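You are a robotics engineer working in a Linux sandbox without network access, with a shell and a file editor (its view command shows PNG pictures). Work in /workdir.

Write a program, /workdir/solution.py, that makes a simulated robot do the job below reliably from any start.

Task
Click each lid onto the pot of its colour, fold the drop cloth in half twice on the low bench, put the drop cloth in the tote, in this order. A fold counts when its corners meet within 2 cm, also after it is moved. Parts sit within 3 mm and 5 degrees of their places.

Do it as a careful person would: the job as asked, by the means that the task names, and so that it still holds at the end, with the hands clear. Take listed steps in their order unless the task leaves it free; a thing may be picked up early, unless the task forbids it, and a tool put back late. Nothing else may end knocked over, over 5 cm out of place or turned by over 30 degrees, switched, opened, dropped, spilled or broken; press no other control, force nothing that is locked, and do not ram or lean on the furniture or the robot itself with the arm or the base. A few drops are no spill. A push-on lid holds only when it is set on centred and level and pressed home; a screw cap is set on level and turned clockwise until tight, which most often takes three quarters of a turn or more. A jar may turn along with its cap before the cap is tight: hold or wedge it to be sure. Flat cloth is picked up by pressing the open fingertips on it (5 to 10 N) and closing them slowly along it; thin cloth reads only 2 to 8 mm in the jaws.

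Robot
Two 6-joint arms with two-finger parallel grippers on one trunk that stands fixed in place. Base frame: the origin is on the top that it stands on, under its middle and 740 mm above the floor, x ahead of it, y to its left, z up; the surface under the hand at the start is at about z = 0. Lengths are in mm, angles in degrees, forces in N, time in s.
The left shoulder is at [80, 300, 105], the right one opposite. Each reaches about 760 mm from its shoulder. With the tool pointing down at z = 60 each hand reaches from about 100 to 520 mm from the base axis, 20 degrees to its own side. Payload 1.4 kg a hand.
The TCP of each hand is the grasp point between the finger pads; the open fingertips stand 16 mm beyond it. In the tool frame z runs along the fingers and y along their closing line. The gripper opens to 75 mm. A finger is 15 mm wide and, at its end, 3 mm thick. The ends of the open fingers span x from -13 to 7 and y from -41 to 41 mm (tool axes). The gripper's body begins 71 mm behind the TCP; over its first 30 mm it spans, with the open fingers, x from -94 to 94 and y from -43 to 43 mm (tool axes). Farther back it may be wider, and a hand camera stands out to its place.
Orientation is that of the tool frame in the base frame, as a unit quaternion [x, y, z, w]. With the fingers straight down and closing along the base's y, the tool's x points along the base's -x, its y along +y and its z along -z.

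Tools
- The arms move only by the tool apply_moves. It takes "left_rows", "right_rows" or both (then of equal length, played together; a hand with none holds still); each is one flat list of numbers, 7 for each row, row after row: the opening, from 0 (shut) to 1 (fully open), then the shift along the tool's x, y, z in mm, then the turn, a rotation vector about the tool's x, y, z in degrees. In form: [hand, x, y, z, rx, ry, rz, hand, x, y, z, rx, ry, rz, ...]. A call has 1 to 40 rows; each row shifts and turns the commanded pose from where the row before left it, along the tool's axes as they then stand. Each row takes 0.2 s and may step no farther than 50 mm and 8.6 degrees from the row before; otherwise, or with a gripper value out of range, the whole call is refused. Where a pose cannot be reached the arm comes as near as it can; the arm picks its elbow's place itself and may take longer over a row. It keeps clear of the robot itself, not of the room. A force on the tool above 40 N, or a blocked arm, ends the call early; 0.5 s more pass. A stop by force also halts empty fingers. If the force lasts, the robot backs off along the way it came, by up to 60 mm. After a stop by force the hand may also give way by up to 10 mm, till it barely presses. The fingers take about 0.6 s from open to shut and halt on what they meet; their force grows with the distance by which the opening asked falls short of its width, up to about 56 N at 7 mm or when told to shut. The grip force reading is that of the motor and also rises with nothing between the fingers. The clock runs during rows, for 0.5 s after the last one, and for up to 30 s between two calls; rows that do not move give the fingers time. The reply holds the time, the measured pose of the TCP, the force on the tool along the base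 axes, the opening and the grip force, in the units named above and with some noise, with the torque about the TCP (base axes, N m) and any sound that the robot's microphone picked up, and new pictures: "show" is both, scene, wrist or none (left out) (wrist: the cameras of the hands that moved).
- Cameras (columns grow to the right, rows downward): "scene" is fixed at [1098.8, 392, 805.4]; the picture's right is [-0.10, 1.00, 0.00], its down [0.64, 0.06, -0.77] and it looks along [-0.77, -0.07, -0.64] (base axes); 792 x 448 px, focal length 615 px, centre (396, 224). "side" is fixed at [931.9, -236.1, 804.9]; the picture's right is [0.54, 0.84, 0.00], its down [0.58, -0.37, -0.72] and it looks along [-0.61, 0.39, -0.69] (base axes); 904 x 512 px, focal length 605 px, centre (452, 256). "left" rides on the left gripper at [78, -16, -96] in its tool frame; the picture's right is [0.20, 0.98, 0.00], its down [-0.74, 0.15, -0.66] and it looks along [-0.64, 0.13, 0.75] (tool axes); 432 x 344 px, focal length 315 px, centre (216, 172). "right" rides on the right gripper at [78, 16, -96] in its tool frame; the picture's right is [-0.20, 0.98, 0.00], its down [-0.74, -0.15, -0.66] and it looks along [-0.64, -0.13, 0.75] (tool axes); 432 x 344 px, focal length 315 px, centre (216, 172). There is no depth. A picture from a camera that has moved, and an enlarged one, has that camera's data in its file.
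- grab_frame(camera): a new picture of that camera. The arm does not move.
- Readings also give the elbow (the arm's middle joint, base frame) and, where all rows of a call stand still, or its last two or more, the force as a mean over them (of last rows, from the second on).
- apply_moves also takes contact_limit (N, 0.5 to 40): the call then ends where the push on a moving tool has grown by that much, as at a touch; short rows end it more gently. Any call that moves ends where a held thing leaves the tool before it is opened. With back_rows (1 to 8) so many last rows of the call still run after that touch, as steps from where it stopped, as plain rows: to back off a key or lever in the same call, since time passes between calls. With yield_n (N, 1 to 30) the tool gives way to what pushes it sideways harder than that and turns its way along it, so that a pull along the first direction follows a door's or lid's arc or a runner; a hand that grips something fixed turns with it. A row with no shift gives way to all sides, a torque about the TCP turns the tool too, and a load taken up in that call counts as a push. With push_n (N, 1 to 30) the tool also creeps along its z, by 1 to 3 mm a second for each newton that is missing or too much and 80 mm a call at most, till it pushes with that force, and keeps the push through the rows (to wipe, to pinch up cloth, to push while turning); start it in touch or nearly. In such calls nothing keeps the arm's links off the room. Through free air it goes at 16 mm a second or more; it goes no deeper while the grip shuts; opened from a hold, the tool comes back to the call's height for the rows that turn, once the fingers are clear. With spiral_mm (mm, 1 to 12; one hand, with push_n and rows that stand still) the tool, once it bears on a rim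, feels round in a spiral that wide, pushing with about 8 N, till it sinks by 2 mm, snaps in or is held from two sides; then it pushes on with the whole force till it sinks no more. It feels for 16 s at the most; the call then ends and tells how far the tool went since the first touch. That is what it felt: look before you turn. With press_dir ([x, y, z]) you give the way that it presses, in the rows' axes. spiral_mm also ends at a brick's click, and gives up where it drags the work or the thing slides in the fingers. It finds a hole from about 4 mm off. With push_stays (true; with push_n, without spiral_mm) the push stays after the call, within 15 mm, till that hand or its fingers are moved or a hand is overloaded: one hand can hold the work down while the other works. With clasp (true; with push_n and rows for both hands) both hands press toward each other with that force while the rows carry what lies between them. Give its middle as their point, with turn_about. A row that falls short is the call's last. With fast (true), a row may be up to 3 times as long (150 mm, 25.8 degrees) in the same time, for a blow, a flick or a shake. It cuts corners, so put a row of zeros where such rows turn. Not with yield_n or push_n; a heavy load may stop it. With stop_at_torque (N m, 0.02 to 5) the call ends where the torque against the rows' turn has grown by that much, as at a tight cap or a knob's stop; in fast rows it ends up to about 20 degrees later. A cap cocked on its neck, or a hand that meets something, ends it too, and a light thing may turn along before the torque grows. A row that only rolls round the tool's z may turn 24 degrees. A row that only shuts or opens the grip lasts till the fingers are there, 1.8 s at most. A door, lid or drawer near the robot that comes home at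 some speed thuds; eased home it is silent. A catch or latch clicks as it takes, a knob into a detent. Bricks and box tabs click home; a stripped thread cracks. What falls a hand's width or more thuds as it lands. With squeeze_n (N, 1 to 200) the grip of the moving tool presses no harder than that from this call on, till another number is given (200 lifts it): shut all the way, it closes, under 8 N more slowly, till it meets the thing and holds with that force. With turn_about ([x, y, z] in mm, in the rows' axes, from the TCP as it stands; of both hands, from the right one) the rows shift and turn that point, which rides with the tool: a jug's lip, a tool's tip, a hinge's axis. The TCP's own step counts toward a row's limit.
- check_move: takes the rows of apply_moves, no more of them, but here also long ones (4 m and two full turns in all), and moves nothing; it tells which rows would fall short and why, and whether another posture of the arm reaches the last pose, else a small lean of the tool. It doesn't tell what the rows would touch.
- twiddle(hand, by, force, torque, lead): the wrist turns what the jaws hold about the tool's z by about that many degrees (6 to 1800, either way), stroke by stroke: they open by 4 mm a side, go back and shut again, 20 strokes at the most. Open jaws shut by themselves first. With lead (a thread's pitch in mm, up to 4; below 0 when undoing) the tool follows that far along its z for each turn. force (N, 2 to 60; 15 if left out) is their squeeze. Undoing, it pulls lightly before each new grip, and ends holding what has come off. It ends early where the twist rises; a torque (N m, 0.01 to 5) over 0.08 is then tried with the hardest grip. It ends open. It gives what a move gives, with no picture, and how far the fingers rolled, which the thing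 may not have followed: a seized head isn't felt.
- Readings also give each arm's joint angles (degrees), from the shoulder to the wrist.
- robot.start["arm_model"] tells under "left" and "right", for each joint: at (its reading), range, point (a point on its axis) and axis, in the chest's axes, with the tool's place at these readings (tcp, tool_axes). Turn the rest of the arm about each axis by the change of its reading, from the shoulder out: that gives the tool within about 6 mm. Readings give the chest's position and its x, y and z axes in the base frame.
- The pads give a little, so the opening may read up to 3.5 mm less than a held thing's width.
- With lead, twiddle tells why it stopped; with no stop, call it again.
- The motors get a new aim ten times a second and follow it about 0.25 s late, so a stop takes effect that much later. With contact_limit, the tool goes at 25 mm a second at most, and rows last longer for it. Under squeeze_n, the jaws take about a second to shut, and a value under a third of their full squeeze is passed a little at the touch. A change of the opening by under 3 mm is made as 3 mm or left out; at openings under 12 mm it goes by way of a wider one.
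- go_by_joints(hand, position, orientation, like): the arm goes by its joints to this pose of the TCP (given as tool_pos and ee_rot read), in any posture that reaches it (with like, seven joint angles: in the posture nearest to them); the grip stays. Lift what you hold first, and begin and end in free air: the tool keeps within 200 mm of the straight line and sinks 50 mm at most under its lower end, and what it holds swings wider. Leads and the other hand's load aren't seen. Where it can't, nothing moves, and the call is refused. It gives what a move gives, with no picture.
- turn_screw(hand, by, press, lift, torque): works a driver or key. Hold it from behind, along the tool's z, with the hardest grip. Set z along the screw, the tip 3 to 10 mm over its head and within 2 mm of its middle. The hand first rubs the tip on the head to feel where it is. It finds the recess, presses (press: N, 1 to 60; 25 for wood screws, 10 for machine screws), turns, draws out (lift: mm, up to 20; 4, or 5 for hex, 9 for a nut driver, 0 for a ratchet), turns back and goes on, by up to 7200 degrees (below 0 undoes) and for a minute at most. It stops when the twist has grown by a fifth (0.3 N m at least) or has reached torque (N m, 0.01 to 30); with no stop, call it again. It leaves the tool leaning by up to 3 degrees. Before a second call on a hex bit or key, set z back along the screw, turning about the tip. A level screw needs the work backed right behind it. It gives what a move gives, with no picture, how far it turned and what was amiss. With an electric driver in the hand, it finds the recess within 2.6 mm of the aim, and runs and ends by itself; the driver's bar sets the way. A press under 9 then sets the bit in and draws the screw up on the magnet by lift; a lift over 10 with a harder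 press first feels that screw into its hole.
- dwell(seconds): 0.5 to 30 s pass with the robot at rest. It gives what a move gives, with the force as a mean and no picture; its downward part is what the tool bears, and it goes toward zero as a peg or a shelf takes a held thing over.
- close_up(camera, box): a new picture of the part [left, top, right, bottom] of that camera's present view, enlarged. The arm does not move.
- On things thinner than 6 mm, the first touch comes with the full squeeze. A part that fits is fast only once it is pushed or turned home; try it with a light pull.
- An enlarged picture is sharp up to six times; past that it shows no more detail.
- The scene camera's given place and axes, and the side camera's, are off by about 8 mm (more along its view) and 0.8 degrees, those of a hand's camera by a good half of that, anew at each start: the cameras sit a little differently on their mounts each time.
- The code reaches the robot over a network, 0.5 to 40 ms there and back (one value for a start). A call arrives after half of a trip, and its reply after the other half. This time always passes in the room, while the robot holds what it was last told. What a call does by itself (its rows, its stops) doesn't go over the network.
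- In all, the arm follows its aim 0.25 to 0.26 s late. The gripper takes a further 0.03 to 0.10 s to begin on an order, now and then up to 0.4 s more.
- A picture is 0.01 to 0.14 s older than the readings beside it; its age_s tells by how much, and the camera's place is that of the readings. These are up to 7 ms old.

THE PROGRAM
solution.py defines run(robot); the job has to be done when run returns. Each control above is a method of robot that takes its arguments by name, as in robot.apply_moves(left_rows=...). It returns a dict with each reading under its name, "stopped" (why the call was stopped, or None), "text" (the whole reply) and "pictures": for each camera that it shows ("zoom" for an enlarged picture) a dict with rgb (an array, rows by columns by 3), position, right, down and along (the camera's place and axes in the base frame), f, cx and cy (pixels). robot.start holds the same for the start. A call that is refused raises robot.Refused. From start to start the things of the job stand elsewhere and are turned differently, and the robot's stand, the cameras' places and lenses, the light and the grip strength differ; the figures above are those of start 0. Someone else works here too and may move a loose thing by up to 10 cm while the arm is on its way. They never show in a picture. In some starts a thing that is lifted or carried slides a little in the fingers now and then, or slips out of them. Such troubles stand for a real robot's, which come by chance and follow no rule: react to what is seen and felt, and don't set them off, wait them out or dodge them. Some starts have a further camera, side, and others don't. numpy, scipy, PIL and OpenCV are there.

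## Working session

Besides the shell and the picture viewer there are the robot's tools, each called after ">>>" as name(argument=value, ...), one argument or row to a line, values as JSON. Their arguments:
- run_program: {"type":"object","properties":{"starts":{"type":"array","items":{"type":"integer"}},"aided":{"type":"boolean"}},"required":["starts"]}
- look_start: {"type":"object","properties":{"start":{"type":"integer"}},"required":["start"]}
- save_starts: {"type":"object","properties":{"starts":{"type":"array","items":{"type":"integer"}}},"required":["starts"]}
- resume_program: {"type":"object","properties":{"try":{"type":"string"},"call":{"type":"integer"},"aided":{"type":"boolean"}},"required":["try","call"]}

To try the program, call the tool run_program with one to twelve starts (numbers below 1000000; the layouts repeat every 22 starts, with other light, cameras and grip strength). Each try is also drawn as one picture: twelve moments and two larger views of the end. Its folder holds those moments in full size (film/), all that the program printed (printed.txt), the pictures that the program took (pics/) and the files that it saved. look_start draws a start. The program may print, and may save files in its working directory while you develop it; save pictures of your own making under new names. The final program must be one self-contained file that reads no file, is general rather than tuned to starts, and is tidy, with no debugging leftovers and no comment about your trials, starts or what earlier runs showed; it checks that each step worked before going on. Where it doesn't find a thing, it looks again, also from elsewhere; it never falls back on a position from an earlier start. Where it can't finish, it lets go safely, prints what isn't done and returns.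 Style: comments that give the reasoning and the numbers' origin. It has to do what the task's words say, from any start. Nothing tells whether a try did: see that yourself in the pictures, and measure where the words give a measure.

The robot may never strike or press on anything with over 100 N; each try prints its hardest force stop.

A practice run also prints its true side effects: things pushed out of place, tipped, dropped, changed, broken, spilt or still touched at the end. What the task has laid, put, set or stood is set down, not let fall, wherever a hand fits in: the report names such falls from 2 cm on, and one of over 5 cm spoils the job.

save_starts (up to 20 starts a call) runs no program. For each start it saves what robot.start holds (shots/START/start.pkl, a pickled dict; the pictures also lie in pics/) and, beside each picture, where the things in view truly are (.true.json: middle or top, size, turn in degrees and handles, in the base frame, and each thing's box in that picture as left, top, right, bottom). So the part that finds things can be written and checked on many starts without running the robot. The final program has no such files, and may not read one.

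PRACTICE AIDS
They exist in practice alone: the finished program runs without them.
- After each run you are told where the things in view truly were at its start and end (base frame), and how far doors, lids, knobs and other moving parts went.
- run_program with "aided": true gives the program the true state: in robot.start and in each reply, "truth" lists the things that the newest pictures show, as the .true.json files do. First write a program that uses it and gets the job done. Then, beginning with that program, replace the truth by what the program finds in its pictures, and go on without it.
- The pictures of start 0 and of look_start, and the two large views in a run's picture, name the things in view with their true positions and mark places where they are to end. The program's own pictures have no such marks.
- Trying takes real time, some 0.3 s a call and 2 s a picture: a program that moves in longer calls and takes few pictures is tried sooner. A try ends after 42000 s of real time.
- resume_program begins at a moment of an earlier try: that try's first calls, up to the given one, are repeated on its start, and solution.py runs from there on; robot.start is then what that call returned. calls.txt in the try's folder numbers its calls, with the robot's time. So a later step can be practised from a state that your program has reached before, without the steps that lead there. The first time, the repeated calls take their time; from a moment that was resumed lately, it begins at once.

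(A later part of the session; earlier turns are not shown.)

```bash
cd /workdir; sed -n 1,270p src/h_spread.py
```

```text
# ----------------------------------------------------------------------------
# Spreading the crumpled cloth: getting the two corners of a short edge in hand
# ----------------------------------------------------------------------------

LENGTH, WIDTH = 500.0, 350.0  # the cloth's sides
LONG, SHORT = LENGTH - 20, WIDTH - 20  # what is left of them between two pinches
DIAGONAL = np.hypot(LONG, SHORT)
# A hanging corner tucks itself under unless it is dragged from its first touch: the hands go
# 1.6 times as far ahead as they sink. These are the ends of their way: ahead of where the corner
# comes to lie, and up from where it just touches the bench.
FLAP_WAY = ((-100, 32), (125, -108))
GENTLY = (3, 6)  # easing out over a whole swing of the cloth leaves it hanging still
ALOFT = 540.0  # held this high, a long edge hangs clear of the pots
# How a hand may face where only the hold matters.
ANY_SCOOP, ANY_NIP = {"spread": 45, "both_ways": True}, {"spread": 25, "both_ways": True}


class Pinch:
    """A way to pinch a corner. The middle of the open fingertips comes down at inset along its
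    bisector; let go, the corner comes to lie at held from them."""

    def __init__(self, inset, opening, held, yaw=0.0, tilt=0.0):
        self.inset, self.opening, self.held, self.yaw, self.tilt = inset, opening, held, yaw, tilt

    def place(self, corner):
        return corner.place + self.inset * along(corner.inward)


def scoop(inset, yaw=0.0):
    """The fingertips stand on the bench to both sides of the corner. That gets all that lies
    there, but can crush a single corner for good."""
    return Pinch(inset, 2 * inset + 17, inset, yaw)


def nip(layers, side):
    """One fingertip stands on the cloth, 32 mm in and higher by its thickness; the other pushes
    the corner up to it. That brings the layers' corners together, and they drop flat again."""
    return Pinch(11.5, 41, 24, side * 90 * DEG, layers * 2 * DEG)


class Hold:
    """How a hand has pinched a corner, relative to the corner's bisector. A pinch cannot turn
    over, so only one of the corner's edges can run to the other hand without a twist. The hold
    is fit if that one is known to be the short edge."""

    def __init__(self, arm, corner, pinch):
        self.neat, self.fit = corner.flat, False
        self.inset = np.array([pinch.held, (arm.tip - corner.place) @ along(corner.inward + np.pi / 2), 0])
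        self.yaw = wrap(yaw_of(arm.pose[1]) - corner.inward)
        self.setbacks = 0


class Frames:
    """Places on the bench with a way ahead; across runs from the far arm's side to the near
    arm's. Indexing picks some of them."""

    def __init__(self, origin, yaw, side):
        self.origin, self.yaw, self.side = origin, yaw, side

    def __getitem__(self, index):
        return Frames(self.origin[index], self.yaw[index], self.side)

    def __call__(self, ahead, across=0.0, up=0.0):
        ahead, across, up = (np.asarray(length)[..., None] for length in (ahead, across, up))
        return (self.origin + ahead * along(self.yaw)
                + across * self.side * along(self.yaw + np.pi / 2) + up * UP)

    def measure(self, place):
        """How far ahead and across a place lies."""
        return ((place - self.origin) @ turn(2, self.yaw))[:2] * [1, self.side]


def cheapest(frames, rough, finer, finest):
    """The frame with the least sum of three costs. Each thins out the field for the next,
    dearer one; the last takes it a thousand at a time."""
    total = rough(frames)
    frames, total = frames[np.isfinite(total)], total[np.isfinite(total)]
    total = total + finer(frames)
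    order, least, best = np.argsort(total), np.inf, None
    for first in range(0, len(order), 1000):
        part = order[first:first + 1000]
        if total[part[0]] + 4 >= least:
            break
        costs = total[part] + finest(frames[part])
        if costs.min() < least:
            least, best = costs.min(), frames[part[costs.argmin()]]
    if not best:
        raise Trouble("the arms find no room for the cloth")
    note('frame', best.origin, best.yaw / DEG, 'cost', least)
    return best


def outermost(places, way):
    """The tip of a patch of cloth in this direction, taken as a corner."""
    tip = places[(places @ way).argmax()]
    near = places[norm(places - tip) < 35]
    return Corner(tip, heading(unit(near.mean(0) - tip) - 0.4 * way))


class Spreader(Hands):
    # The cloth is worked on between board and tote. The arm next to that place is called the
    # near one; the far one only just gets there.
    @cached_property
    def middle(self):
        return at_height((self.board + self.tote.place) / 2, 0)

    @cached_property
    def near(self):
        return min(self.arms, key=lambda arm: norm(arm.base - self.middle))

    @property
    def far(self):
        return self.other(self.near)

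    def look_for_tote(self):
        """Looks where the tote was seen, or else over the whole bench."""
        for anew in (not self.tote, True):
            around = densest(self.fixed_shots(), ("blue",), 90) if anew else self.tote.place
            self.among([Layer(100)], lambda: self.park(square_round(around, 150, 100, 30)))
            if self.find_tote(around):
                return
        raise Trouble("the tote is not in sight")

    def frames(self, yaws, step=20.0):
        x, y, yaw = grid(np.arange(130, 620, step), self.middle[1] + np.arange(-400, 401, step),
                         yaws * DEG)
        return Frames(np.c_[x, y, 0 * x], yaw, self.near.side)

    def chart(self, shot, centre, half=150, step=1.25):
        keep(self, shot)
        return Chart(shot, at_height(centre, 0), half, self.room, step)

    def drapes(self, height):
        return [Layer(height)] + [Drape(arm.tip) for arm in self.arms if arm.hold]

    # -- taking hold and letting go -------------------------------------------

    def approach(self, arm, corner, pinch, **options):
        """Brings the open fingers over a corner. Gives their attitude and the close view."""
        place = pinch.place(corner)
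        tool = self.plan_touch(arm, place, corner.inward + pinch.yaw, opening=pinch.opening, **options)
        self.set_jaws({arm: pinch.opening}, 2)
        hover = place + 42 * tool[:, 2] / tool[2, 2]  # back along the fingers, the corner stays in view
        self.among(self.drapes(35), lambda: self.travel(arm, arm.for_tip(hover, tool)))
        return tool, self.chart(self.hand_shot(arm), corner.place, 80, 0.75)

    def close_on(self, arm, corner, pinch, tool):
        note('pinch', arm.name, corner, 'yaw', yaw_of(tool) / DEG, 'lean', np.arccos(-tool[2, 2]) / DEG)
        place = pinch.place(corner)
        tool = from_rotvec(np.cross(along(corner.inward), UP) * pinch.tilt) @ tool
        if self.room_for_fingers(place, tool, arm.opening) > 8 and self.squeeze_on(arm, place, tool):
            arm.hold = Hold(arm, corner, pinch)
        else:
            self.let_go([arm])
        return arm.hold is not None

    def take_end(self, arm, end):
        """Pinches an end of the cloth, whatever its shape; after a miss, farther in."""
        if end.flat and self.try_corner(arm, end):
            return
        for deeper in (0, 25):
            tool, chart = self.approach(arm, end, scoop(20), **ANY_SCOOP)
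            seen = self.find_end(chart, end.place, end.inward, 30)
            if seen and (seen.flat or not end.flat):
                end = seen
            if deeper:
                end = Corner(end.place + deeper * along(end.inward), end.inward)
            if self.close_on(arm, end, scoop(20), tool):
                return
        raise Trouble("the fingers missed the cloth")

    def try_corner(self, arm, corner):
        """Nips a corner if it looks right from close by too. Gives it, or None."""
        pinch = nip(1, self.near.side * (1 if arm is self.near else -1))
        for _ in range(2):
            try:
                tool, chart = self.approach(arm, corner, pinch, **ANY_NIP)
            except Trouble as trouble:
                note('no approach', corner, trouble)
                return None
            corners = chart.corners(corner.place, 30, corner.inward, 32 * DEG)
            note('close', corners)
            close = next((c for c in corners if c.flat or c.square and corner.flat), None)
            close = close or corner.flat and chart.stack(corner, 25)
            if not close:
                return None
            corner = close
            if self.close_on(arm, corner, pinch, tool):
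                arm.hold.neat = True
                return corner
        return None

    def take_corner(self, arm, places, wanted=None):
        """Looks at these places in turn, and pinches the first flat corner that is wanted, or
        else another."""
        def candidates():
            others = []
            for place in places:
                self.set_jaws({arm: JAW})
                shot = self.look_at(arm, place, heading(place - arm.base), self.drapes(70), 300)
                corners = self.chart(shot, place, 180).corners(place, 160, 0, np.pi) if shot else []
                note('corners', arm.name, place, corners)
                for corner in corners:
                    if corner.likely and (not wanted or wanted(corner)):
                        yield corner
                    elif corner.likely:
                        others.append(corner)
            yield from sorted(others, key=lambda corner: not corner.flat)

        tried = []
        for corner in candidates():
            if all(norm(corner.place - old.place) > 25 or corner.flat > old.flat for old in tried):
                tried.append(corner)
                taken = self.try_corner(arm, corner)
                if taken:
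                    return taken
        return None

    def let_go(self, arms, height=110):
        self.set_jaws({arm: 45 for arm in arms})
        for arm in arms:
            arm.hold, arm.dropped = None, arm.tip
        self.carry({arm: [arm.tip + 15 * UP, at_height(arm.tip, max(arm.tip[2] + 20, height))]
                    for arm in arms}, speed=120)

    def put_down(self, arm):
        """Lowers what this hand holds onto free bench, and lets go."""
        other = self.other(arm)
        if not other.hold:
            self.among(self.drapes(100), lambda: self.park(at_height(arm.tip, 0)[None], [other]))
        places = self.frames(np.zeros(1)).origin
        cost = (norm(places - at_height(arm.tip, 0)) / 40
                + shortfall(self.room(places), 60 + arm.tip[2] / 4, 20) / 8)
        for up in (50, min(arm.tip[2], 450)):
            cost += self.strain_aloft(arm, places + up * UP)
        if other.hold:
            cost += shortfall(norm((places - other.tip)[:, :2]), 280, 0) / 10
        for _ in range(3):
            place = places[cost.argmin()]
            cost += 20 * (norm(places - place) < 80)
            if arm.opening < 0.4 or arm.tip[2] < 70 and self.room(arm.tip) > 0:
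                break
            with suppress(Trouble):
                high = max(arm.tip[2], 110)
                self.carry({arm: [at_height(arm.tip, high), at_height(place, high), place + 50 * UP]})
        with suppress(Trouble):
            self.let_go([arm])

    def regroup(self, last):
        """After a setback the better hold, if it is a true corner, is kept for the next attempt."""
        for arm in self.arms:
            if arm.opening < 0.4:
                arm.hold = None
        holders = [arm for arm in (self.near, self.far) if arm.hold]
        for arm in sorted(holders, key=lambda arm: (arm.hold.fit, arm.hold.neat)):
            arm.hold.setbacks += 1
            if last or self.other(arm).hold or not arm.hold.neat or arm.hold.setbacks > 2:
                self.put_down(arm)

    # -- the cloth as it lies ---------------------------------------------------

    def find_cloth(self):
        """The places on the bench that the cloth covers."""
        field = square_round(self.middle, 300, 60, 0)
        self.among([Layer(100)], lambda: self.park(field[self.room(field) > 0]))
        shots = self.fixed_shots(box_corners(self.middle + 30 * UP, [300, 400, 30]))
        places = cloth_places([self.chart(shot, self.middle, 440, 3) for shot in shots])
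        centre = places.mean(0) if len(places) > 200 else self.middle
```

```bash
cd /workdir; sed -n 271,530p src/h_spread.py
```

```text
        radial = heading(centre - self.near.base)
        self.set_jaws({self.near: JAW})
        shots += [self.look_at(self.near, centre, radial + off * DEG, [Layer(100)], 460)
                  for off in (-60, 60)]
        return cloth_places([self.chart(shot, centre, 340, 2.5) for shot in shots if shot])

    def ends_for(self, arm, places):
        """The ends of this patch of cloth that the hand can take, the best first, with their
        costs. A thin end that sticks out is likely a single layer close to a corner."""
        centre, options = places.mean(0), []
        for way in RING[::2]:
            end = outermost(places, way)
            place = end.place + 20 * along(end.inward)
            # Behind the heap an end may be only its top; the end last held has led nowhere.
            cost = ((norm(places - end.place) < 70).sum() / 40 - norm(end.place - centre) / 20
                    + 3 * way @ unit(centre - arm.base) + shortfall(self.room(place), 40, 15)
                    + shortfall(norm(end.place - arm.dropped), 130, 0) / 3
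                    + self.strain_at_bench(arm, place, end.inward, opening=60, **ANY_SCOOP)[0][0] / 4)
            options.append((cost, end))
        ends = []
        for cost, end in sorted(options, key=lambda option: option[0]):
            if cost < np.inf and all(norm(end.place - other.place) > 110 for _, other in ends):
                ends.append((cost, end))
        return ends

    def take_any_end(self):
        """A hand takes a flat corner, or else some end; the near hand if it can."""
        places = self.find_cloth()
        if len(places) < 400:
            raise Trouble("the cloth is not in sight")
        for arm in sorted(self.arms, key=lambda arm: norm(arm.base - places.mean(0)) - 60 * (arm is self.near)):
            ends = [end for _, end in self.ends_for(arm, places)]
            if ends:
                self.among([Layer(100)], lambda: self.park(places[::200], [self.other(arm)]))
            if self.take_corner(arm, [end.place for end in ends[:4]]):
                return
            for end in ends[:3]:
                with suppress(Trouble):
                    return self.take_end(arm, self.look_for_end(arm, end, 40) or end)
        raise Trouble("no end of the cloth is to be had")

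    def find_end(self, chart, near, inward, reach):
        """The cloth's end that points against this heading: a flat corner, or just its tip."""
        places = cloth_places([chart])
        places = places[norm(places - near) < reach + 35]
        if len(places) * chart.step ** 2 < 300:
            return None
        tip = outermost(places, -along(inward))
        flat = [c for c in chart.corners(tip.place, 100, inward, 96 * DEG) if c.flat]
        return min(flat, key=lambda corner: norm(corner.place - tip.place), default=tip)

    def look_for_end(self, arm, expected, reach):
        """Follows the cloth's end with the camera, till it is in the middle of the view."""
        self.set_jaws({arm: JAW})
        end, place = None, expected.place
        for _ in range(3):
            shot = self.look_at(arm, place, expected.inward, self.drapes(60), 300)
            end = shot and self.find_end(self.chart(shot, place, 190), place, expected.inward, reach)
            if not end or norm(end.place - place) < 50 or norm(end.place - expected.place) > 150:
                break
            place = end.place
        return end

    # -- the tail: the lowest point of hanging cloth is at or near a corner -----

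    def plan_tail(self, holder, taker, length):
        def lying(f):
            return sum(shortfall(self.room(f(ahead)), 80, least) for ahead, least
                       in ((-60, 10), (0, 45), (150, -20))) / 10

        def holding(f):
            return (self.strain_aloft(holder, f(-70, 0, length + 20))
                    + self.strain_aloft(holder, f(240, 0, length - 190))
                    + np.abs(wrap(f.yaw - heading(f(0) - taker.base))) / (15 * DEG)
                    + shortfall(-norm(f(0) - at_height(taker.base, 0)), -480, -580) / 10)

        def taking(f):
            return sum(self.strain_at_bench(taker, f(ahead), f.yaw)[0] for ahead in (-30, 60)) / 2

        return cheapest(self.frames(np.arange(-90, 91, 15)), lying, holding, taking)

    def take_tail(self, holder):
        """Hangs the cloth from one hand and drags its tail onto the bench for the other. Gives
        about how much cloth is between them."""
        taker = self.other(holder)
        length = DIAGONAL - 40 if holder.hold.neat else 480 if holder.opening < 3.3 else 380
        for _ in range(3):
            frame = self.plan_tail(holder, taker, length)
            self.among(self.drapes(100), lambda: self.park(frame(0)[None], [taker]))
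            self.carry({holder: [holder.tip + 50 * UP, frame(-70, 0, min(length + 100, 570))]}, speed=220)
            self.shake(np.cross(UP, unit(at_height(holder.tip - holder.base, 0))))
            self.carry({holder: [frame(-70, 0, length + 20)]}, rest=8)
            self.carry({holder: [frame(90, 0, length - 75), frame(240, 0, length - 190)]}, speed=130)
            end = self.look_for_end(taker, Corner(frame(0), frame.yaw), 150)
            # A tail that has not touched the bench shows beyond the hand, or not at all.
            ahead = (end.place - frame(0)) @ along(frame.yaw) if end else 170
            length = np.clip(length - min(ahead, 170), 280, DIAGONAL)
            note('tail', frame(0), end, 'ahead', ahead, 'length', length)
            if ahead < 110:
                with suppress(Trouble):
                    self.take_end(taker, end)
                    return length
        raise Trouble("the cloth's tail is not to be had")

    # -- two hands ------------------------------------------------------------

    def stretch(self, least):
        """Takes the hands apart in the air till the cloth holds them back, and shakes it out.
        Gives their distance."""
        far, near = self.far, self.near
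        # Between the arms, and ahead enough for both to be at ease.
        frame = Frames(np.array([380, near.side * (250 - least) / 3, ALOFT]), 0.0, near.side)
        goals = {far: frame(0), near: frame(0, least)}
        self.carry({arm: [arm.tip + 45 * UP * (arm.tip[2] < 400), goal] for arm, goal in goals.items()},
                   {arm: tool_axes(heading(goal - arm.base)) for arm, goal in goals.items()},
                   speed=200, rest=1)
        self.shake(along(0.0))
        span = norm(near.tip - far.tip)
        while span < DIAGONAL:
            self.carry({near: [near.tip + frame(0, 24) - frame(0)]}, speed=90, rest=1)
            gain, span = norm(near.tip - far.tip) - span, norm(near.tip - far.tip)
            if gain < 13:
                break
        self.carry({near: [near.tip + frame(0, -50) - frame(0)]})
        self.shake(along(0.0))
        return span

    def shake(self, way):
        """Swings the cloth to and fro near its own pace of about once a second. That throws
        off a flap that hangs over the held edge."""
        beats, aims = np.array([1, 0, -1, 0] * 3 + [0] * 4), {}
        for arm in (arm for arm in self.arms if arm.hold):
            strokes = {0: np.zeros(6)}
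            for beat in (1, -1):
                q = arm.q
                for reach in np.arange(1, 6) * 22:
                    farther = posture(arm, arm.tip + beat * reach * way, arm.pose[1], q)
                    if np.abs(farther - arm.q).max() > 28 * DEG or not self.is_free(arm, farther)[0]:
                        break
                    q = farther
                strokes[beat] = q - arm.q
            aims[arm] = [arm.aim + strokes[beat] for beat in beats]
            note('shake', arm.name, [int(norm(arm.forward(arm.q + strokes[b])[0] - arm.pose[0])) for b in (1, -1)])
        self.send(aims, fast=True)
        if any(arm.opening < 0.4 for arm in aims):
            raise Trouble("the cloth has slipped out")

    def plan_flap(self, taker, holds, inward):
        """The origin is where the corner comes to lie; inward is its bisector in the frame."""
        def lying(f):
            clear = sum(shortfall(self.room(f(*at)), wanted, least) for at, wanted, least in (
                ((-90, 0), 40, 5), ((0, 0), 90, 45), ((80, -70), 40, -10), ((80, 70), 40, -10)))
            # Where it hangs at first, the cloth has to keep off the trunk and the arms' feet.
            line = np.linspace(*(across for across, _ in holds.values()), 3)
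            return (clear + sum(shortfall(f(FLAP_WAY[0][0], at)[:, 0], 190, 110)
                                + shortfall(self.from_front(f(200, at)), 50, -np.inf) / 4 for at in line)) / 8

        def holding(f):
            return sum(self.strain_aloft(arm, f(ahead, across, max(up + rise, 50)))
                       for arm, (across, up) in holds.items() for ahead, rise in FLAP_WAY
                       ) + shortfall(-norm(f(0) - at_height(taker.base, 0)), -460, -580) / 12

        def taking(f):
            return sum(self.strain_at_bench(taker, f(*at), f.yaw + f.side * inward + np.pi / 2, 15, True, 41)[0]
                       for at in ((-30, 0), (45, 40), (45, -40))) / 3

        return cheapest(self.frames(np.arange(-40, 41, 10)), lying, holding, taking)

    def way_to_rest(self, arm, frame, across):
        """Lays the hand's end of the cloth down beyond the flap, if need be on pots or tote."""
        ahead, share, up = grid(np.arange(120, 301, 20), [1, 0.85, 0.7, 0.55], [50, 105, 140])
        places = frame(ahead, share * across, up)
        cost = (self.strain_aloft(arm, places) + up / 30 + 10 * (1 - share)
                + np.abs(ahead - 110 - 0.5 * arm.tip[2]) / 25
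                + shortfall(self.from_front(places), 60, -np.inf) / 8
                + np.where(up < 100, shortfall(self.room(places), 60, 30) / 8, 0))
        place = places[cost.argmin()]
        high = max(place[2], min(arm.tip[2], 105))
        stops = [at_height(place, high), place]
        return [at_height(arm.tip, high), *stops] if arm.tip[2] < high - 20 else stops

    def regrip(self, taker, holds, inward, wanted):
        """Drags a hanging corner onto the bench, where it lies flat; one hand lets go and takes
        it. holds: how far across and up from that corner each hand is."""
        frame = self.plan_flap(taker, holds, inward)
        (back, high), (ahead, low) = FLAP_WAY
        above = np.clip(ALOFT - max(up for _, up in holds.values()), high, high + 50)
        self.carry({arm: [frame(back, across, up + above)] for arm, (across, up) in holds.items()},
                   speed=200, rest=2, ease=GENTLY)
        see(self, 'hang')
        self.carry({arm: [frame(back + 1, across, up + high), frame(ahead, across, max(up + low, 50))]
                    for arm, (across, up) in holds.items()}, speed=170)
        self.carry({arm: self.way_to_rest(arm, frame, across) for arm, (across, _) in holds.items()
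                    if arm is taker or arm.tip[2] > 230})
        see(self, 'flaps')
        self.let_go([taker])
        toward = np.sign(holds[taker][0] - holds[self.other(taker)][0])
        places = [frame(-25), frame(80, -70 * toward), frame(0, 110 * toward), frame(-90, -50 * toward),
                  frame(60, 210 * toward)]
        corner = self.take_corner(taker, places, lambda corner: wanted(corner, frame))
        if not corner:
            raise Trouble("no corner of the cloth lies flat")
        note('landed', (corner.place - frame(0)) @ turn(2, frame.yaw), wanted(corner, frame))
        return wanted(corner, frame)

    def take_flap(self, taker, span, edge):
        """One hand takes the corner that a short edge joins to the other hand's. That edge hangs
        at right angles to a held long edge, else at the angle that the span leaves it. Raising
        the taker lifts the other corners off the bench, and brings the far hand nearer."""
        keeper, way = self.other(taker), 1 if taker is self.near else -1
        if edge and span < LONG + 10:
            angle, tilt, length = 90 * DEG, 20 * DEG, SHORT - 11
        else:
            angle = np.arccos(np.clip(SHORT / (span + 30), SHORT / DIAGONAL, 0.77))
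            tilt, length = (8 if taker is self.near else 20) * DEG, SHORT - 25  # a round ridge
        holds = {keeper: length * np.array([-way * np.cos(angle - tilt), np.sin(angle - tilt)])}
        holds[taker] = holds[keeper] + max(span - 25, 230) * np.array([way * np.cos(tilt), np.sin(tilt)])
        self.regrip(taker, holds, way * (angle - tilt - 45 * DEG), lambda corner, frame: (
            norm(corner.place - taker.dropped) > 110 and norm(corner.place - keeper.tip) < SHORT + 25))

    def take_lower_corner(self, taker, span):
        """A fit hand changes to the corner at the end of its long edge. Laid down, that one shows
        its other face, so the new hold is fit as well, and diagonal to the other hand's."""
        way, fit = 1 if taker is self.far else -1, taker.hold.fit
        holds = {taker: (0, LONG - 11), self.other(taker): (way * max(span - 15, 230), LONG - 11)}
        meant = self.regrip(taker, holds, way * 45 * DEG,
                            lambda corner, frame: norm(corner.place - frame(20)) < 130)
        taker.hold.fit = fit and meant

    def take_short_edge(self):
        """From the cloth as it lies or is held to its hanging untwisted by a short edge. A hand
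        that takes a short edge's other end is fit by that; the hand that waits is not changed."""
        far, near = self.far, self.near
        if not (far.hold or near.hold):
            self.take_any_end()
            see(self, 'end')
        least, fresh = 250, None
        if not (far.hold and near.hold):
            least = np.clip(self.take_tail(near if near.hold else far) - 130, 230, 450)
            see(self, 'tail %d' % least)
        for _ in range(7):
            span = self.stretch(least)
            short = span < SHORT + 50
            if short and fresh:
                fresh.hold.fit = True
            see(self, 'span %d' % span)
            fit = [arm for arm in (near, far) if arm.hold.fit]
            if short and len(fit) == 2:
                return
            if short:
                self.take_lower_corner(fit[0] if fit else near, span)
                fresh = None
            else:
                edge, fresh = fresh is not None, far if near.hold.fit else near
                self.take_flap(fresh, span, edge)
            least = np.clip(norm(near.tip - far.tip) - 50, 250, 420)
        raise Trouble("the cloth does not open out")
```

```bash
cd /workdir; cat src/i_fold.py
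```

```text
# ----------------------------------------------------------------------------
# Folding: the cloth hangs by one edge, its lower half is dragged onto the bench,
# and the hands come back over it to the lower edge.
# ----------------------------------------------------------------------------

HALF_LONG = LENGTH / 2 - 4  # the bend takes up a little
# A hanging edge digs in and rolls under, unless it is dragged for about 100 mm while it barely
# bears on the bench. The hands' way for that: ahead of where the edge comes to lie, and up from
# where it just touches.
DRAG_WAY = ((-85, 8), (115, -52))
# For the second fold the hands lift the far side and so drag the near one toward them, to about
# this far from where the far side lay. There the far hand reaches it.
DRAGGED = 190.0


def fit_edge(charts, frame, width):
    """The frame near this one whose open edge and sides part cloth from wood best, or None."""
    ahead, across, skew = grid(np.arange(-100, 171, 5), np.arange(-70, 71, 5), np.arange(-32, 33, 2) * DEG)
    frames = Frames(frame(ahead, width / 2 + across), frame.yaw + skew, frame.side)
    frames.origin = frames(0, -width / 2)
    if not charts:
        return None
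    # 1 is cloth, -1 wood, 0 unseen.
    evidence = np.clip(sum(2 * chart.cloth - chart.seen for chart in charts), -1, 1)
    pairs = [((7, at), (-7, at)) for at in np.linspace(10, width - 10, 20)]
    pairs += [((at, side + way), (at, side - way)) for at in np.linspace(10, 100, 7)
              for side, way in ((0, 7), (width, -7))]
    fits = sum(np.maximum(np.minimum(charts[0].at(evidence, frames(*inner)),
                                     -charts[0].at(evidence, frames(*outer))), 0) for inner, outer in pairs)
    fits -= np.abs(across) / 60  # with no side in view, the cloth is where it was meant to be
    near = fits > fits.max() - 1
    note('fit', fits.max(), near.sum(), frames.origin[near].mean(0), frames.origin[near].std(0), frames.yaw[near].mean() / DEG)
    if fits.max() < 8:
        return None
    return Frames(frames.origin[near].mean(0), frames.yaw[near].mean(), frame.side)


class Folder(Spreader):
    # A frame's origin is the far hand's corner of an edge; the rest of the cloth lies ahead.

    def inward(self, arm, frame):
        """The bisector of the edge's corner on this arm's side."""
        return frame.yaw + (1 if arm is self.far else -1) * frame.side * np.pi / 4

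    def corner_of(self, arm, frame, width):
        return Corner(frame(0, width * (arm is self.near)), self.inward(arm, frame))

    def frame_of(self, corners):
        """The frame whose edge runs between these two corners, and that edge's length."""
        far, near, side = corners[self.far].place, corners[self.near].place, self.near.side
        return Frames(at_height(far, 0), heading(near - far) - side * np.pi / 2, side), norm(near - far)

    def side_of(self, frame):
        """The frame of the far side of the cloth that is folded once."""
        return Frames(frame(HALF_LONG), frame.yaw + frame.side * np.pi / 2, frame.side)

    def fence(self, arm, frame, span):
        """The way from this hand to the other one on an edge."""
        return frame(0, span if arm is self.far else -span) - frame(0)

    def strain_at_corner(self, arm, frames, width, pinch, **options):
        corner = self.corner_of(arm, frames, width)
        return self.strain_at_bench(arm, pinch.place(corner), corner.inward + pinch.yaw, spread=15,
                                    opening=pinch.opening, alone=True, **options)[0]

    def strain_at_edge(self, frames):
        return sum(self.strain_at_corner(arm, frames, WIDTH, nip(1, frames.side), both_ways=True,
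                                         fence=self.fence(arm, frames, SHORT)) for arm in self.arms)

    def strain_at_end(self, frames):
        """At the end of the second fold the far arm is stretched and its wrist wound up, and the
        near arm is cramped."""
        side = self.side_of(frames)
        far, near = ((side(DRAGGED - 17, across) - arm.base)[..., :2]
                     for arm, across in ((self.far, 17), (self.near, HALF_LONG - 17)))
        roll = np.abs(wrap(heading(far) - frames.yaw + frames.side * np.pi / 4)) / DEG
        return (shortfall(-norm(far), -600, -750) / 8 + shortfall(norm(near), 260, 195) / 8
                + shortfall(-roll, -100, -150) / 4)

    def strain_of_both_folds(self, frames):
        side = self.side_of(frames)
        return self.strain_at_edge(frames) + self.strain_at_end(frames) + sum(
            self.strain_at_corner(arm, side, HALF_LONG, nip(2, -side.side)) for arm in self.arms)

    def plan_fold(self):
        """The frame in which the cloth's lower edge is to lie."""
        def lying(f):
            # No finger comes to the fold's near end, so that may lie right at the bench's edge.
            rooms = [np.min([self.room(f(ahead, share * WIDTH), 45 * share) for share in np.linspace(0, 1, 4)], 0)
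                     for ahead in (DRAG_WAY[0][0], -10, LENGTH / 4, LENGTH / 2)]
            return self.strain_at_end(f) + shortfall(rooms[0], 30, -5) / 5 + sum(
                shortfall(room, 50, 12) / 5 + shortfall(room, 25, 12) for room in rooms[1:])

        def holding(f):
            # If it must be, a hand begins its drag a little late.
            return sum(self.strain_aloft(arm, f(0.54 * LONG, across, 0.45 * LONG))
                       + np.minimum(*(self.strain_aloft(arm, f(DRAG_WAY[0][0] + late, across, LONG - 20)) + late / 2
                                      for late in (0, 30)))
                       for arm, across in ((self.far, 22), (self.near, WIDTH - 22)))

        def folding(f):
            return sum(self.strain_of_both_folds(Frames(f(ahead), f.yaw, f.side))
                       for ahead in (-10, 15)) / 2 - self.strain_at_end(f)

        return cheapest(self.frames(np.arange(-45, 46, 5), 10), lying, holding, folding)

    def carry_edge(self, frame, width, span, stops, sags=(0, 0), **options):
        """Takes the held edge through these places (ahead, up); each hand lower by its sag."""
        ways = {arm: [frame(ahead, (width + side * span) / 2, up - sag) for ahead, up in stops]
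                for arm, side, sag in zip((self.far, self.near), (-1, 1), sags)}
        self.carry(ways, **options)

    def look_back(self, arm, frame, width):
        """The hand turns about its fingertips till its camera sees the lower edge."""
        yaw, lean, swing = grid(np.arange(60, 151, 10), np.arange(-30, 46, 10), np.arange(-45, 46, 10))
        inward = np.sign(self.inward(arm, frame) - frame.yaw)
        tools = tool_axes(frame.yaw + inward * yaw * DEG, lean * DEG, swing * DEG)
        q, mount = arm.for_tip(arm.tip, tools), self.mounts[arm]
        edge = frame(*grid(np.array([-40, 20, 80]), np.linspace(-30, width + 30, 9)))
        seen = (edge - arm.tip) @ tools @ mount.tool.T + mount.tcp + mount.tool @ TIP
        # The shut fingers hide a wedge below their tips.
        across, down = np.moveaxis(mount.pixel(seen) - mount.pixel(mount.tcp + mount.tool @ TIP), -1, 0)
        share = (mount.shows(seen, 8) & (np.abs(across) > 0.6 * down + 15)).mean(1)
        cost = (30 * (1 - share) + yaw / 30 + np.hypot(lean, swing) / 20
                + shortfall(arm.room_in_joints(q) / DEG, 12, 5)
                + shortfall(self.gap_between(arm, q), 40, 20) / 4)
        best = cost.argmin()
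        note('look back', arm.name, cost[best], share[best], yaw[best], lean[best], swing[best])
        if np.isfinite(cost[best]) and share[best] > 0.15:
            _, axes = pose_line(arm.pose, (arm.pose[0], tools[best]))
            path = arm.for_tip(arm.tip, axes)
            self.follow({arm: path if arm.room_in_joints(path).min() > 0 else joint_line(arm.q, q[best])})
            return self.hand_shot(arm)
        return None

    def lay_lower_half(self, frame, width, span, hang, sags, wishes):
        """Gives the frame in which the lower edge has come to lie, if it shows."""
        (back, high), (ahead, low) = DRAG_WAY
        self.carry_edge(frame, width, span, [(back, hang + 30)], sags, wishes=wishes, speed=180,
                        rest=2, ease=GENTLY)
        see(self, 'hang')
        self.carry_edge(frame, width, span, [(back + 3, hang + high), (ahead, hang + low),
                                             (0.55 * hang, 0.5 * hang)], sags, speed=130)
        shots = [self.look_back(arm, frame, width) for arm in (self.far, self.near)]
        charts = [self.chart(shot, frame(50, width / 2), width / 2 + 130, 2.5) for shot in shots if shot]
        see(self, 'half')
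        return fit_edge(charts, frame, width)

    def left_behind(self, arm, corner):
        """Raises a pinch, inward so that it draws at nothing, and looks whether a lower layer
        still lies there."""
        inward = along(corner.inward)
        self.carry({arm: [arm.tip + 30 * UP + 45 * inward]}, speed=80)
        chart = self.chart(self.hand_shot(arm), corner.place, 70, 1.0)
        offsets, eye = chart.places - corner.place, chart.shot.place
        wedge = offsets @ inward > np.abs(offsets @ np.cross(UP, inward)) - 8
        # The held tips stick out of the jaws by up to 25 mm. Lines of sight beyond that are clear.
        passing = chart.places + (eye - chart.places) * arm.tip[2] / eye[2]
        wedge &= (passing - arm.tip) @ inward < -28
        note('behind', chart.cloth[wedge].sum(), 'of', chart.seen[wedge].sum())
        return chart.cloth[wedge].sum() > 100

    def take_stack(self, arm, corner, pinch, layered=False, **options):
        """Pinches all the layers at a corner that lies about there. Gives the corner as seen."""
        for _ in range(5):
            tool, chart = self.approach(arm, corner, pinch, **options)
            seen = chart.stack(corner, 40)
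            if not seen:
                self.set_jaws({arm: JAW})
                shot = self.look_at(arm, corner.place, corner.inward, self.drapes(50))
                corner = shot and self.chart(shot, corner.place, 170).stack(corner, 105) or corner
            elif norm(seen.place - corner.place) > 25:
                corner = seen
            elif self.close_on(arm, seen, pinch, tool):
                if not (layered and self.left_behind(arm, seen)):
                    return seen
                self.set_down_on({arm: seen})
                corner = seen
        raise Trouble("a corner of the cloth is not to be had")

    def find_lower_corners(self, frame, width, span):
        """The hands creep back toward the lower edge till their cameras have its corners."""
        found = {}
        for ahead, up in ((60, 38), (35, 25), (15, 25)):
            self.carry_edge(frame, width, span, [(ahead, up)], speed=80)
            for arm in self.arms:
                expected = self.corner_of(arm, frame, width)
                corner = self.chart(self.hand_shot(arm), expected.place, 90, 0.75).stack(expected, 45)
                note('lower', arm.name, expected.place, corner)
                if corner and corner.hemmed:
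                    found[arm] = corner
            if len(found) == 2:
                break
        return found

    def span_of(self, width):
        """The hands' distance when they hold an edge of this width."""
        return width - sum(arm.hold.inset[0] for arm in self.arms)

    def double_over(self, frame, width, strain, both_ways=False):
        """Brings the held edge over the lower one. Gives that one's corners, if they lie flat
        and where the strain of what follows is low."""
        arms, span, hang = (self.far, self.near), self.span_of(width), LONG - 11
        wishes = {arm: self.plan_touch(arm, frame(25, (width + side * span) / 2),
                                       self.inward(arm, frame) + arm.hold.yaw, alone=True, both_ways=both_ways,
                                       fence=self.fence(arm, frame, span))
                  for arm, side in zip(arms, (-1, 1))}
        aimed, lower, least = frame, {}, strain(frame)[0]
        sags = np.zeros(2)  # how much lower each hand must go
        for attempt in range(7):
            if self.near.tip[2] < 300:
                self.carry_edge(aimed, width, span - 15, [(60, 120), (130, 0.75 * hang), (20, hang + 30)],
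                                wishes=wishes, speed=180)
            laid = self.lay_lower_half(aimed, width, span, hang, sags, wishes)
            if not laid:
                continue
            if max(norm(laid(0, at) - frame(0, at)) for at in (0, width)) < 50 + 10 * attempt:
                # Held cloth hangs straight down, so the hands must stay lower than they are
                # ahead, or the bend rolls too far.
                self.carry_edge(laid, width, span, [(0.5 * hang, 0.43 * hang), (0.3 * hang, 0.22 * hang)],
                                speed=130)
                lower = self.find_lower_corners(laid, width, span)
                if len(lower) == 2:
                    laid = self.frame_of(lower)[0]
                    note('strain', strain(laid)[0], 'planned', least)
                    if strain(laid)[0] < least + 10 * (1 + attempt):
                        return lower
            # A side that hangs short touches late, and so lands too far ahead.
            ahead, across = np.transpose([frame.measure(laid(0, at)) - [0, at] for at in (0, width)])
            note('laid', ahead, across, 'sags', sags)
            # It lands 2 mm farther back for each mm of sag, and a tilt swings it sideways.
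            change = np.clip(sags + 0.45 * ahead, -45, 85) - sags
            sags = sags + change
            aimed = Frames(aimed(0, -across.mean() - 1.5 * (change[0] - change[1])), frame.yaw, frame.side)
        # A hold that is twisted after all folds its side of the cloth over.
        for arm in arms:
            arm.hold.fit &= arm in lower
        return None

    def change_ends(self, lower):
        """The hands put their worn holds down and nip the lower corners. Gives their distance."""
        frame, width = self.frame_of(lower)
        self.carry_edge(frame, width, self.span_of(width), [(130, 80), (145, 30)], speed=130)
        self.let_go(self.arms, 45)
        see(self, 'put')
        self.pat(lower)
        taken = {arm: self.take_stack(arm, lower[arm], nip(1, frame.side), spread=15, both_ways=True,
                                      fence=self.fence(arm, frame, width - 20))
                 for arm in (self.far, self.near)}
        for arm in self.arms:
            arm.hold.neat = arm.hold.fit = True
        see(self, 'nipped')
        return self.frame_of(taken)[1]

    def set_down_on(self, lower):
        """Lets the held corners go onto these."""
        tips = {arm: c.place + turn(2, c.inward) @ arm.hold.inset + 7 * UP for arm, c in lower.items()}
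        self.carry({arm: [tip + 6 * UP, tip + 2 * UP] for arm, tip in tips.items()}, speed=50, rest=1)
        for arm, tip in tips.items():
            self.settle(arm, tip, 2, 3)
            note('placed', arm.name, arm.tip - tip, 'yaw off', wrap(yaw_of(arm.pose[1]) - lower[arm].inward - arm.hold.yaw) / DEG, 'inset', arm.hold.inset, 'lower', lower[arm])
        see(self, 'placed')
        self.let_go(list(lower), 45)

    def pat(self, corners):
        """A pinch leaves its corner curled up. The hands stroke it outward and down."""
        def move(speed, *stops):
            self.carry({arm: [c.place + inset * along(c.inward) + up * UP for inset, up in stops]
                        for arm, c in corners.items()}, speed=speed, rest=1)

        self.set_jaws({arm: 14 for arm in corners}, 2)
        move(90, (46, 40), (44, 19))
        move(40, (20, 10), (14, 3))
        for arm in corners:
            rest = arm.aim
            self.bear(arm, -6 * UP, rest)
            note('pat', arm.name, (arm.tip - corners[arm].place) @ turn(2, corners[arm].inward), self.reply[arm.name + '_force'])
            self.bear(arm, 0 * UP, rest, 2)
        move(90, (12, 20), (12, 45))
        self.set_jaws({arm: 45 for arm in corners})

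    def fold_once(self):
        """Gives the two pairs of open corners."""
        frame = self.plan_fold()
        for _ in range(3):
            self.take_short_edge()
            save(self, 'short')
            lower = self.double_over(frame, WIDTH, self.strain_at_edge, both_ways=True)
            if lower:
                width = self.change_ends(lower)
                save(self, 'nipped', width=width, frame=frame)
                lower = self.double_over(frame, width, self.strain_of_both_folds)
            if lower:
                break
        else:
            raise Trouble("the cloth's lower edge does not lie flat")
        self.set_down_on(lower)
        see(self, 'folded')
        self.pat(lower)
        see(self, 'patted')
        for arm in self.arms:
            keep(self, self.hand_shot(arm), 'patted')
        self.carry({arm: [at_height(arm.tip, 110)] for arm in self.arms})
        save(self, 'once', lower=lower)
        return lower

    # -- the second fold ------------------------------------------------------

    def upright(self, arm, tip, yaw, last, beside=None, fence=None):
        """The posture for the fingertips at this place and about this yaw that tilts the hand
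        least, and keeps off the other arm's posture or behind a fence."""
        off, tilt, way = grid(np.arange(-45, 46, 15), np.arange(0, 61, 6), np.arange(0, 360, 20))
        tools = (from_rotvec(np.cross(along(way * DEG), UP) * tilt[:, None] * DEG)
                 @ tool_axes(yaw + off * DEG))
        # Out of reach, the hand stays short of the place.
        for short in (0, 15, 30, 45, 60):
            q = arm.for_tip(tip - short * unit(at_height(tip - arm.base, 0)), tools)
            cost = (np.abs(off) / 5 + tilt / 8 + shortfall(arm.room_in_joints(q) / DEG, 14, 5) / 2
                    + np.nan_to_num(norm(q - last)) / (30 * DEG))
            if fence is not None:
                cost += shortfall(norm(fence) - self.bulge(arm, tools, fence, 10), 90, 40) / 8
            good = np.isfinite(cost)
            q, cost = q[good], cost[good]
            if good.any():
                cost += shortfall(self.clearance(arm, q, 30, touch=30), 20, 5) / 3
                if beside is not None:
                    cost += shortfall(self.gap_between(arm, q, beside), 35, 5) / 3
            if np.isfinite(cost).any():
                return q[cost.argmin()]
        raise Trouble(f"the {arm.name} hand finds no room over the cloth")

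    def turn_over(self, side, stops, speed=100):
        """Takes the held side through its stops: the far and the near hand's places, and how much
        of the turn is done. A nip stays untwisted if its hand makes a quarter turn on the way."""
        far, near = self.far, self.near
        postures = {arm: [arm.q] for arm in (far, near)}
        for far_tip, near_tip, turned in stops:
            yaws = {arm: self.inward(arm, side) + 2 * turned * (side.yaw - self.inward(arm, side))
                    - side.side * np.pi / 2 for arm in postures}
            postures[far].append(self.upright(far, far_tip, yaws[far], postures[far][-1],
                                              fence=near_tip - far_tip))
            postures[near].append(self.upright(near, near_tip, yaws[near], postures[near][-1],
                                               beside=postures[far][-1]))
        paths = {arm: through(postures[arm], 10) for arm in postures}
        note('turn', stops[-1], 'gap', self.gap_between(far, paths[far], paths[near]).min(), [np.arccos(-a.forward(paths[a][9::10])[1][:, 2, 2]) / DEG for a in paths])
        if not self.follow(paths, speed, rest=1):
            raise Trouble(f"the cloth was not carried through: {self.stop}")

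    def turn_side(self, side, width, stops):
        """The same for stops ahead of the side, up and turned, with a little slack."""
        self.turn_over(side, [(side(ahead, 23, up), side(ahead, width - 23, up), turned)
                              for ahead, up, turned in stops])

    def take_side(self, side):
        """Nips the far side's two corners: the open ones first, since the other pinch draws at
        the cloth and could part them."""
        far, near, pinch = self.far, self.near, nip(2, -side.side)
        self.among(self.drapes(50), lambda: self.park(side(0, HALF_LONG)[None], [far]))
        corners = {arm: self.corner_of(arm, side, HALF_LONG) for arm in self.arms}
        corners[near] = self.take_stack(near, corners[near], pinch, layered=True, spread=15)
        place = pinch.place(corners[far])
        tool = self.plan_touch(far, place, corners[far].inward + pinch.yaw, spread=15,
                               opening=pinch.opening, alone=True)
        aside = self.upright(near, near.tip, yaw_of(near.pose[1]), near.q,
                             beside=far.for_tip(place + 20 * UP, tool))
        self.follow({near: joint_line(near.q, aside)}, 80)
        corners[far] = self.take_stack(far, corners[far], pinch, spread=15)
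        return corners

    def find_stacks(self, side, width):
        """The hands creep on till their cameras have the lower side's corners."""
        edge, found = Frames(side(DRAGGED), side.yaw + np.pi, -side.side), {}
        for back, up, turned in ((100, 62, 0.85), (70, 38, 1), (50, 28, 1)):
            self.turn_side(Frames(edge.origin, side.yaw, side.side), width, [(-back, up, turned)])
            for arm in self.arms:
                expected = self.corner_of(arm, edge, width)
                seen = self.chart(self.hand_shot(arm), expected.place, 110, 1.0).stack(expected, 45)
                if seen:
                    found[arm] = seen
            if found:
                edge.origin = edge.origin + np.mean([
                    corner.place - self.corner_of(arm, edge, width).place for arm, corner in found.items()], 0)
            see(self, 'creep')
        return {arm: found.get(arm) or self.corner_of(arm, edge, width) for arm in self.arms}

    def fold_again(self, lower):
        far, near = self.far, self.near
        frame, length = self.frame_of(lower)
        corners = self.take_side(self.side_of(frame))
        side, width = self.frame_of(corners)
        see(self, 'side %d' % width)
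        self.turn_side(side, width, [(35, 45, 0), (0, 110, 0.1), (-30, length - 160, 0.25)])
        see(self, 'dragged')
        self.turn_side(side, width, [(DRAGGED - 150, 115, 0.55)])
        return self.end_fold(side, width)

    def end_fold(self, side, width):
        far, near = self.far, self.near
        lower = self.find_stacks(side, width)
        tips = {arm: c.place + arm.hold.inset[0] * along(c.inward) + 11 * UP for arm, c in lower.items()}
        # The open corners matter most, so the far hand gives way if the side is too short. It
        # also stays 10 mm back: a top half that overhangs would keep the fingers off the lower.
        apart = tips[far] - 10 * along(side.yaw) - tips[near]
        tips[far] = tips[near] + unit(apart) * min(norm(apart), width - 30)
        self.turn_over(side, [(tips[far] + 3 * UP, tips[near] + 3 * UP, 1)], 50)
        for arm, tip in tips.items():
            self.settle(arm, tip, 2, 3)
            note('placed', arm.name, arm.tip - tip, 'yaw off', wrap(yaw_of(arm.pose[1]) - lower[arm].inward) / DEG, 'level', np.arcsin(arm.pose[1][2, 1]) / DEG)
        see(self, 'placed')
        self.lift_off(self.arms)
        for arm in self.arms:
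            keep(self, self.hand_shot(arm), 'folded')
        see(self, 'folded')
        self.pat({near: lower[near]})
        see(self, 'patted')
        keep(self, self.hand_shot(near), 'patted')
        save(self, 'twice', lower=lower)
        return lower

    def lift_off(self, arms):
        """Opens the jaws just enough for the cloth to drop out, and draws the hands straight up."""
        self.set_jaws({arm: 20 for arm in arms}, 2)
        for arm in arms:
            arm.hold = None
            arm.wish = arm.pose[1]
        self.carry({arm: [arm.tip + 45 * UP] for arm in arms}, speed=80)
        self.set_jaws({arm: 45 for arm in arms})
```

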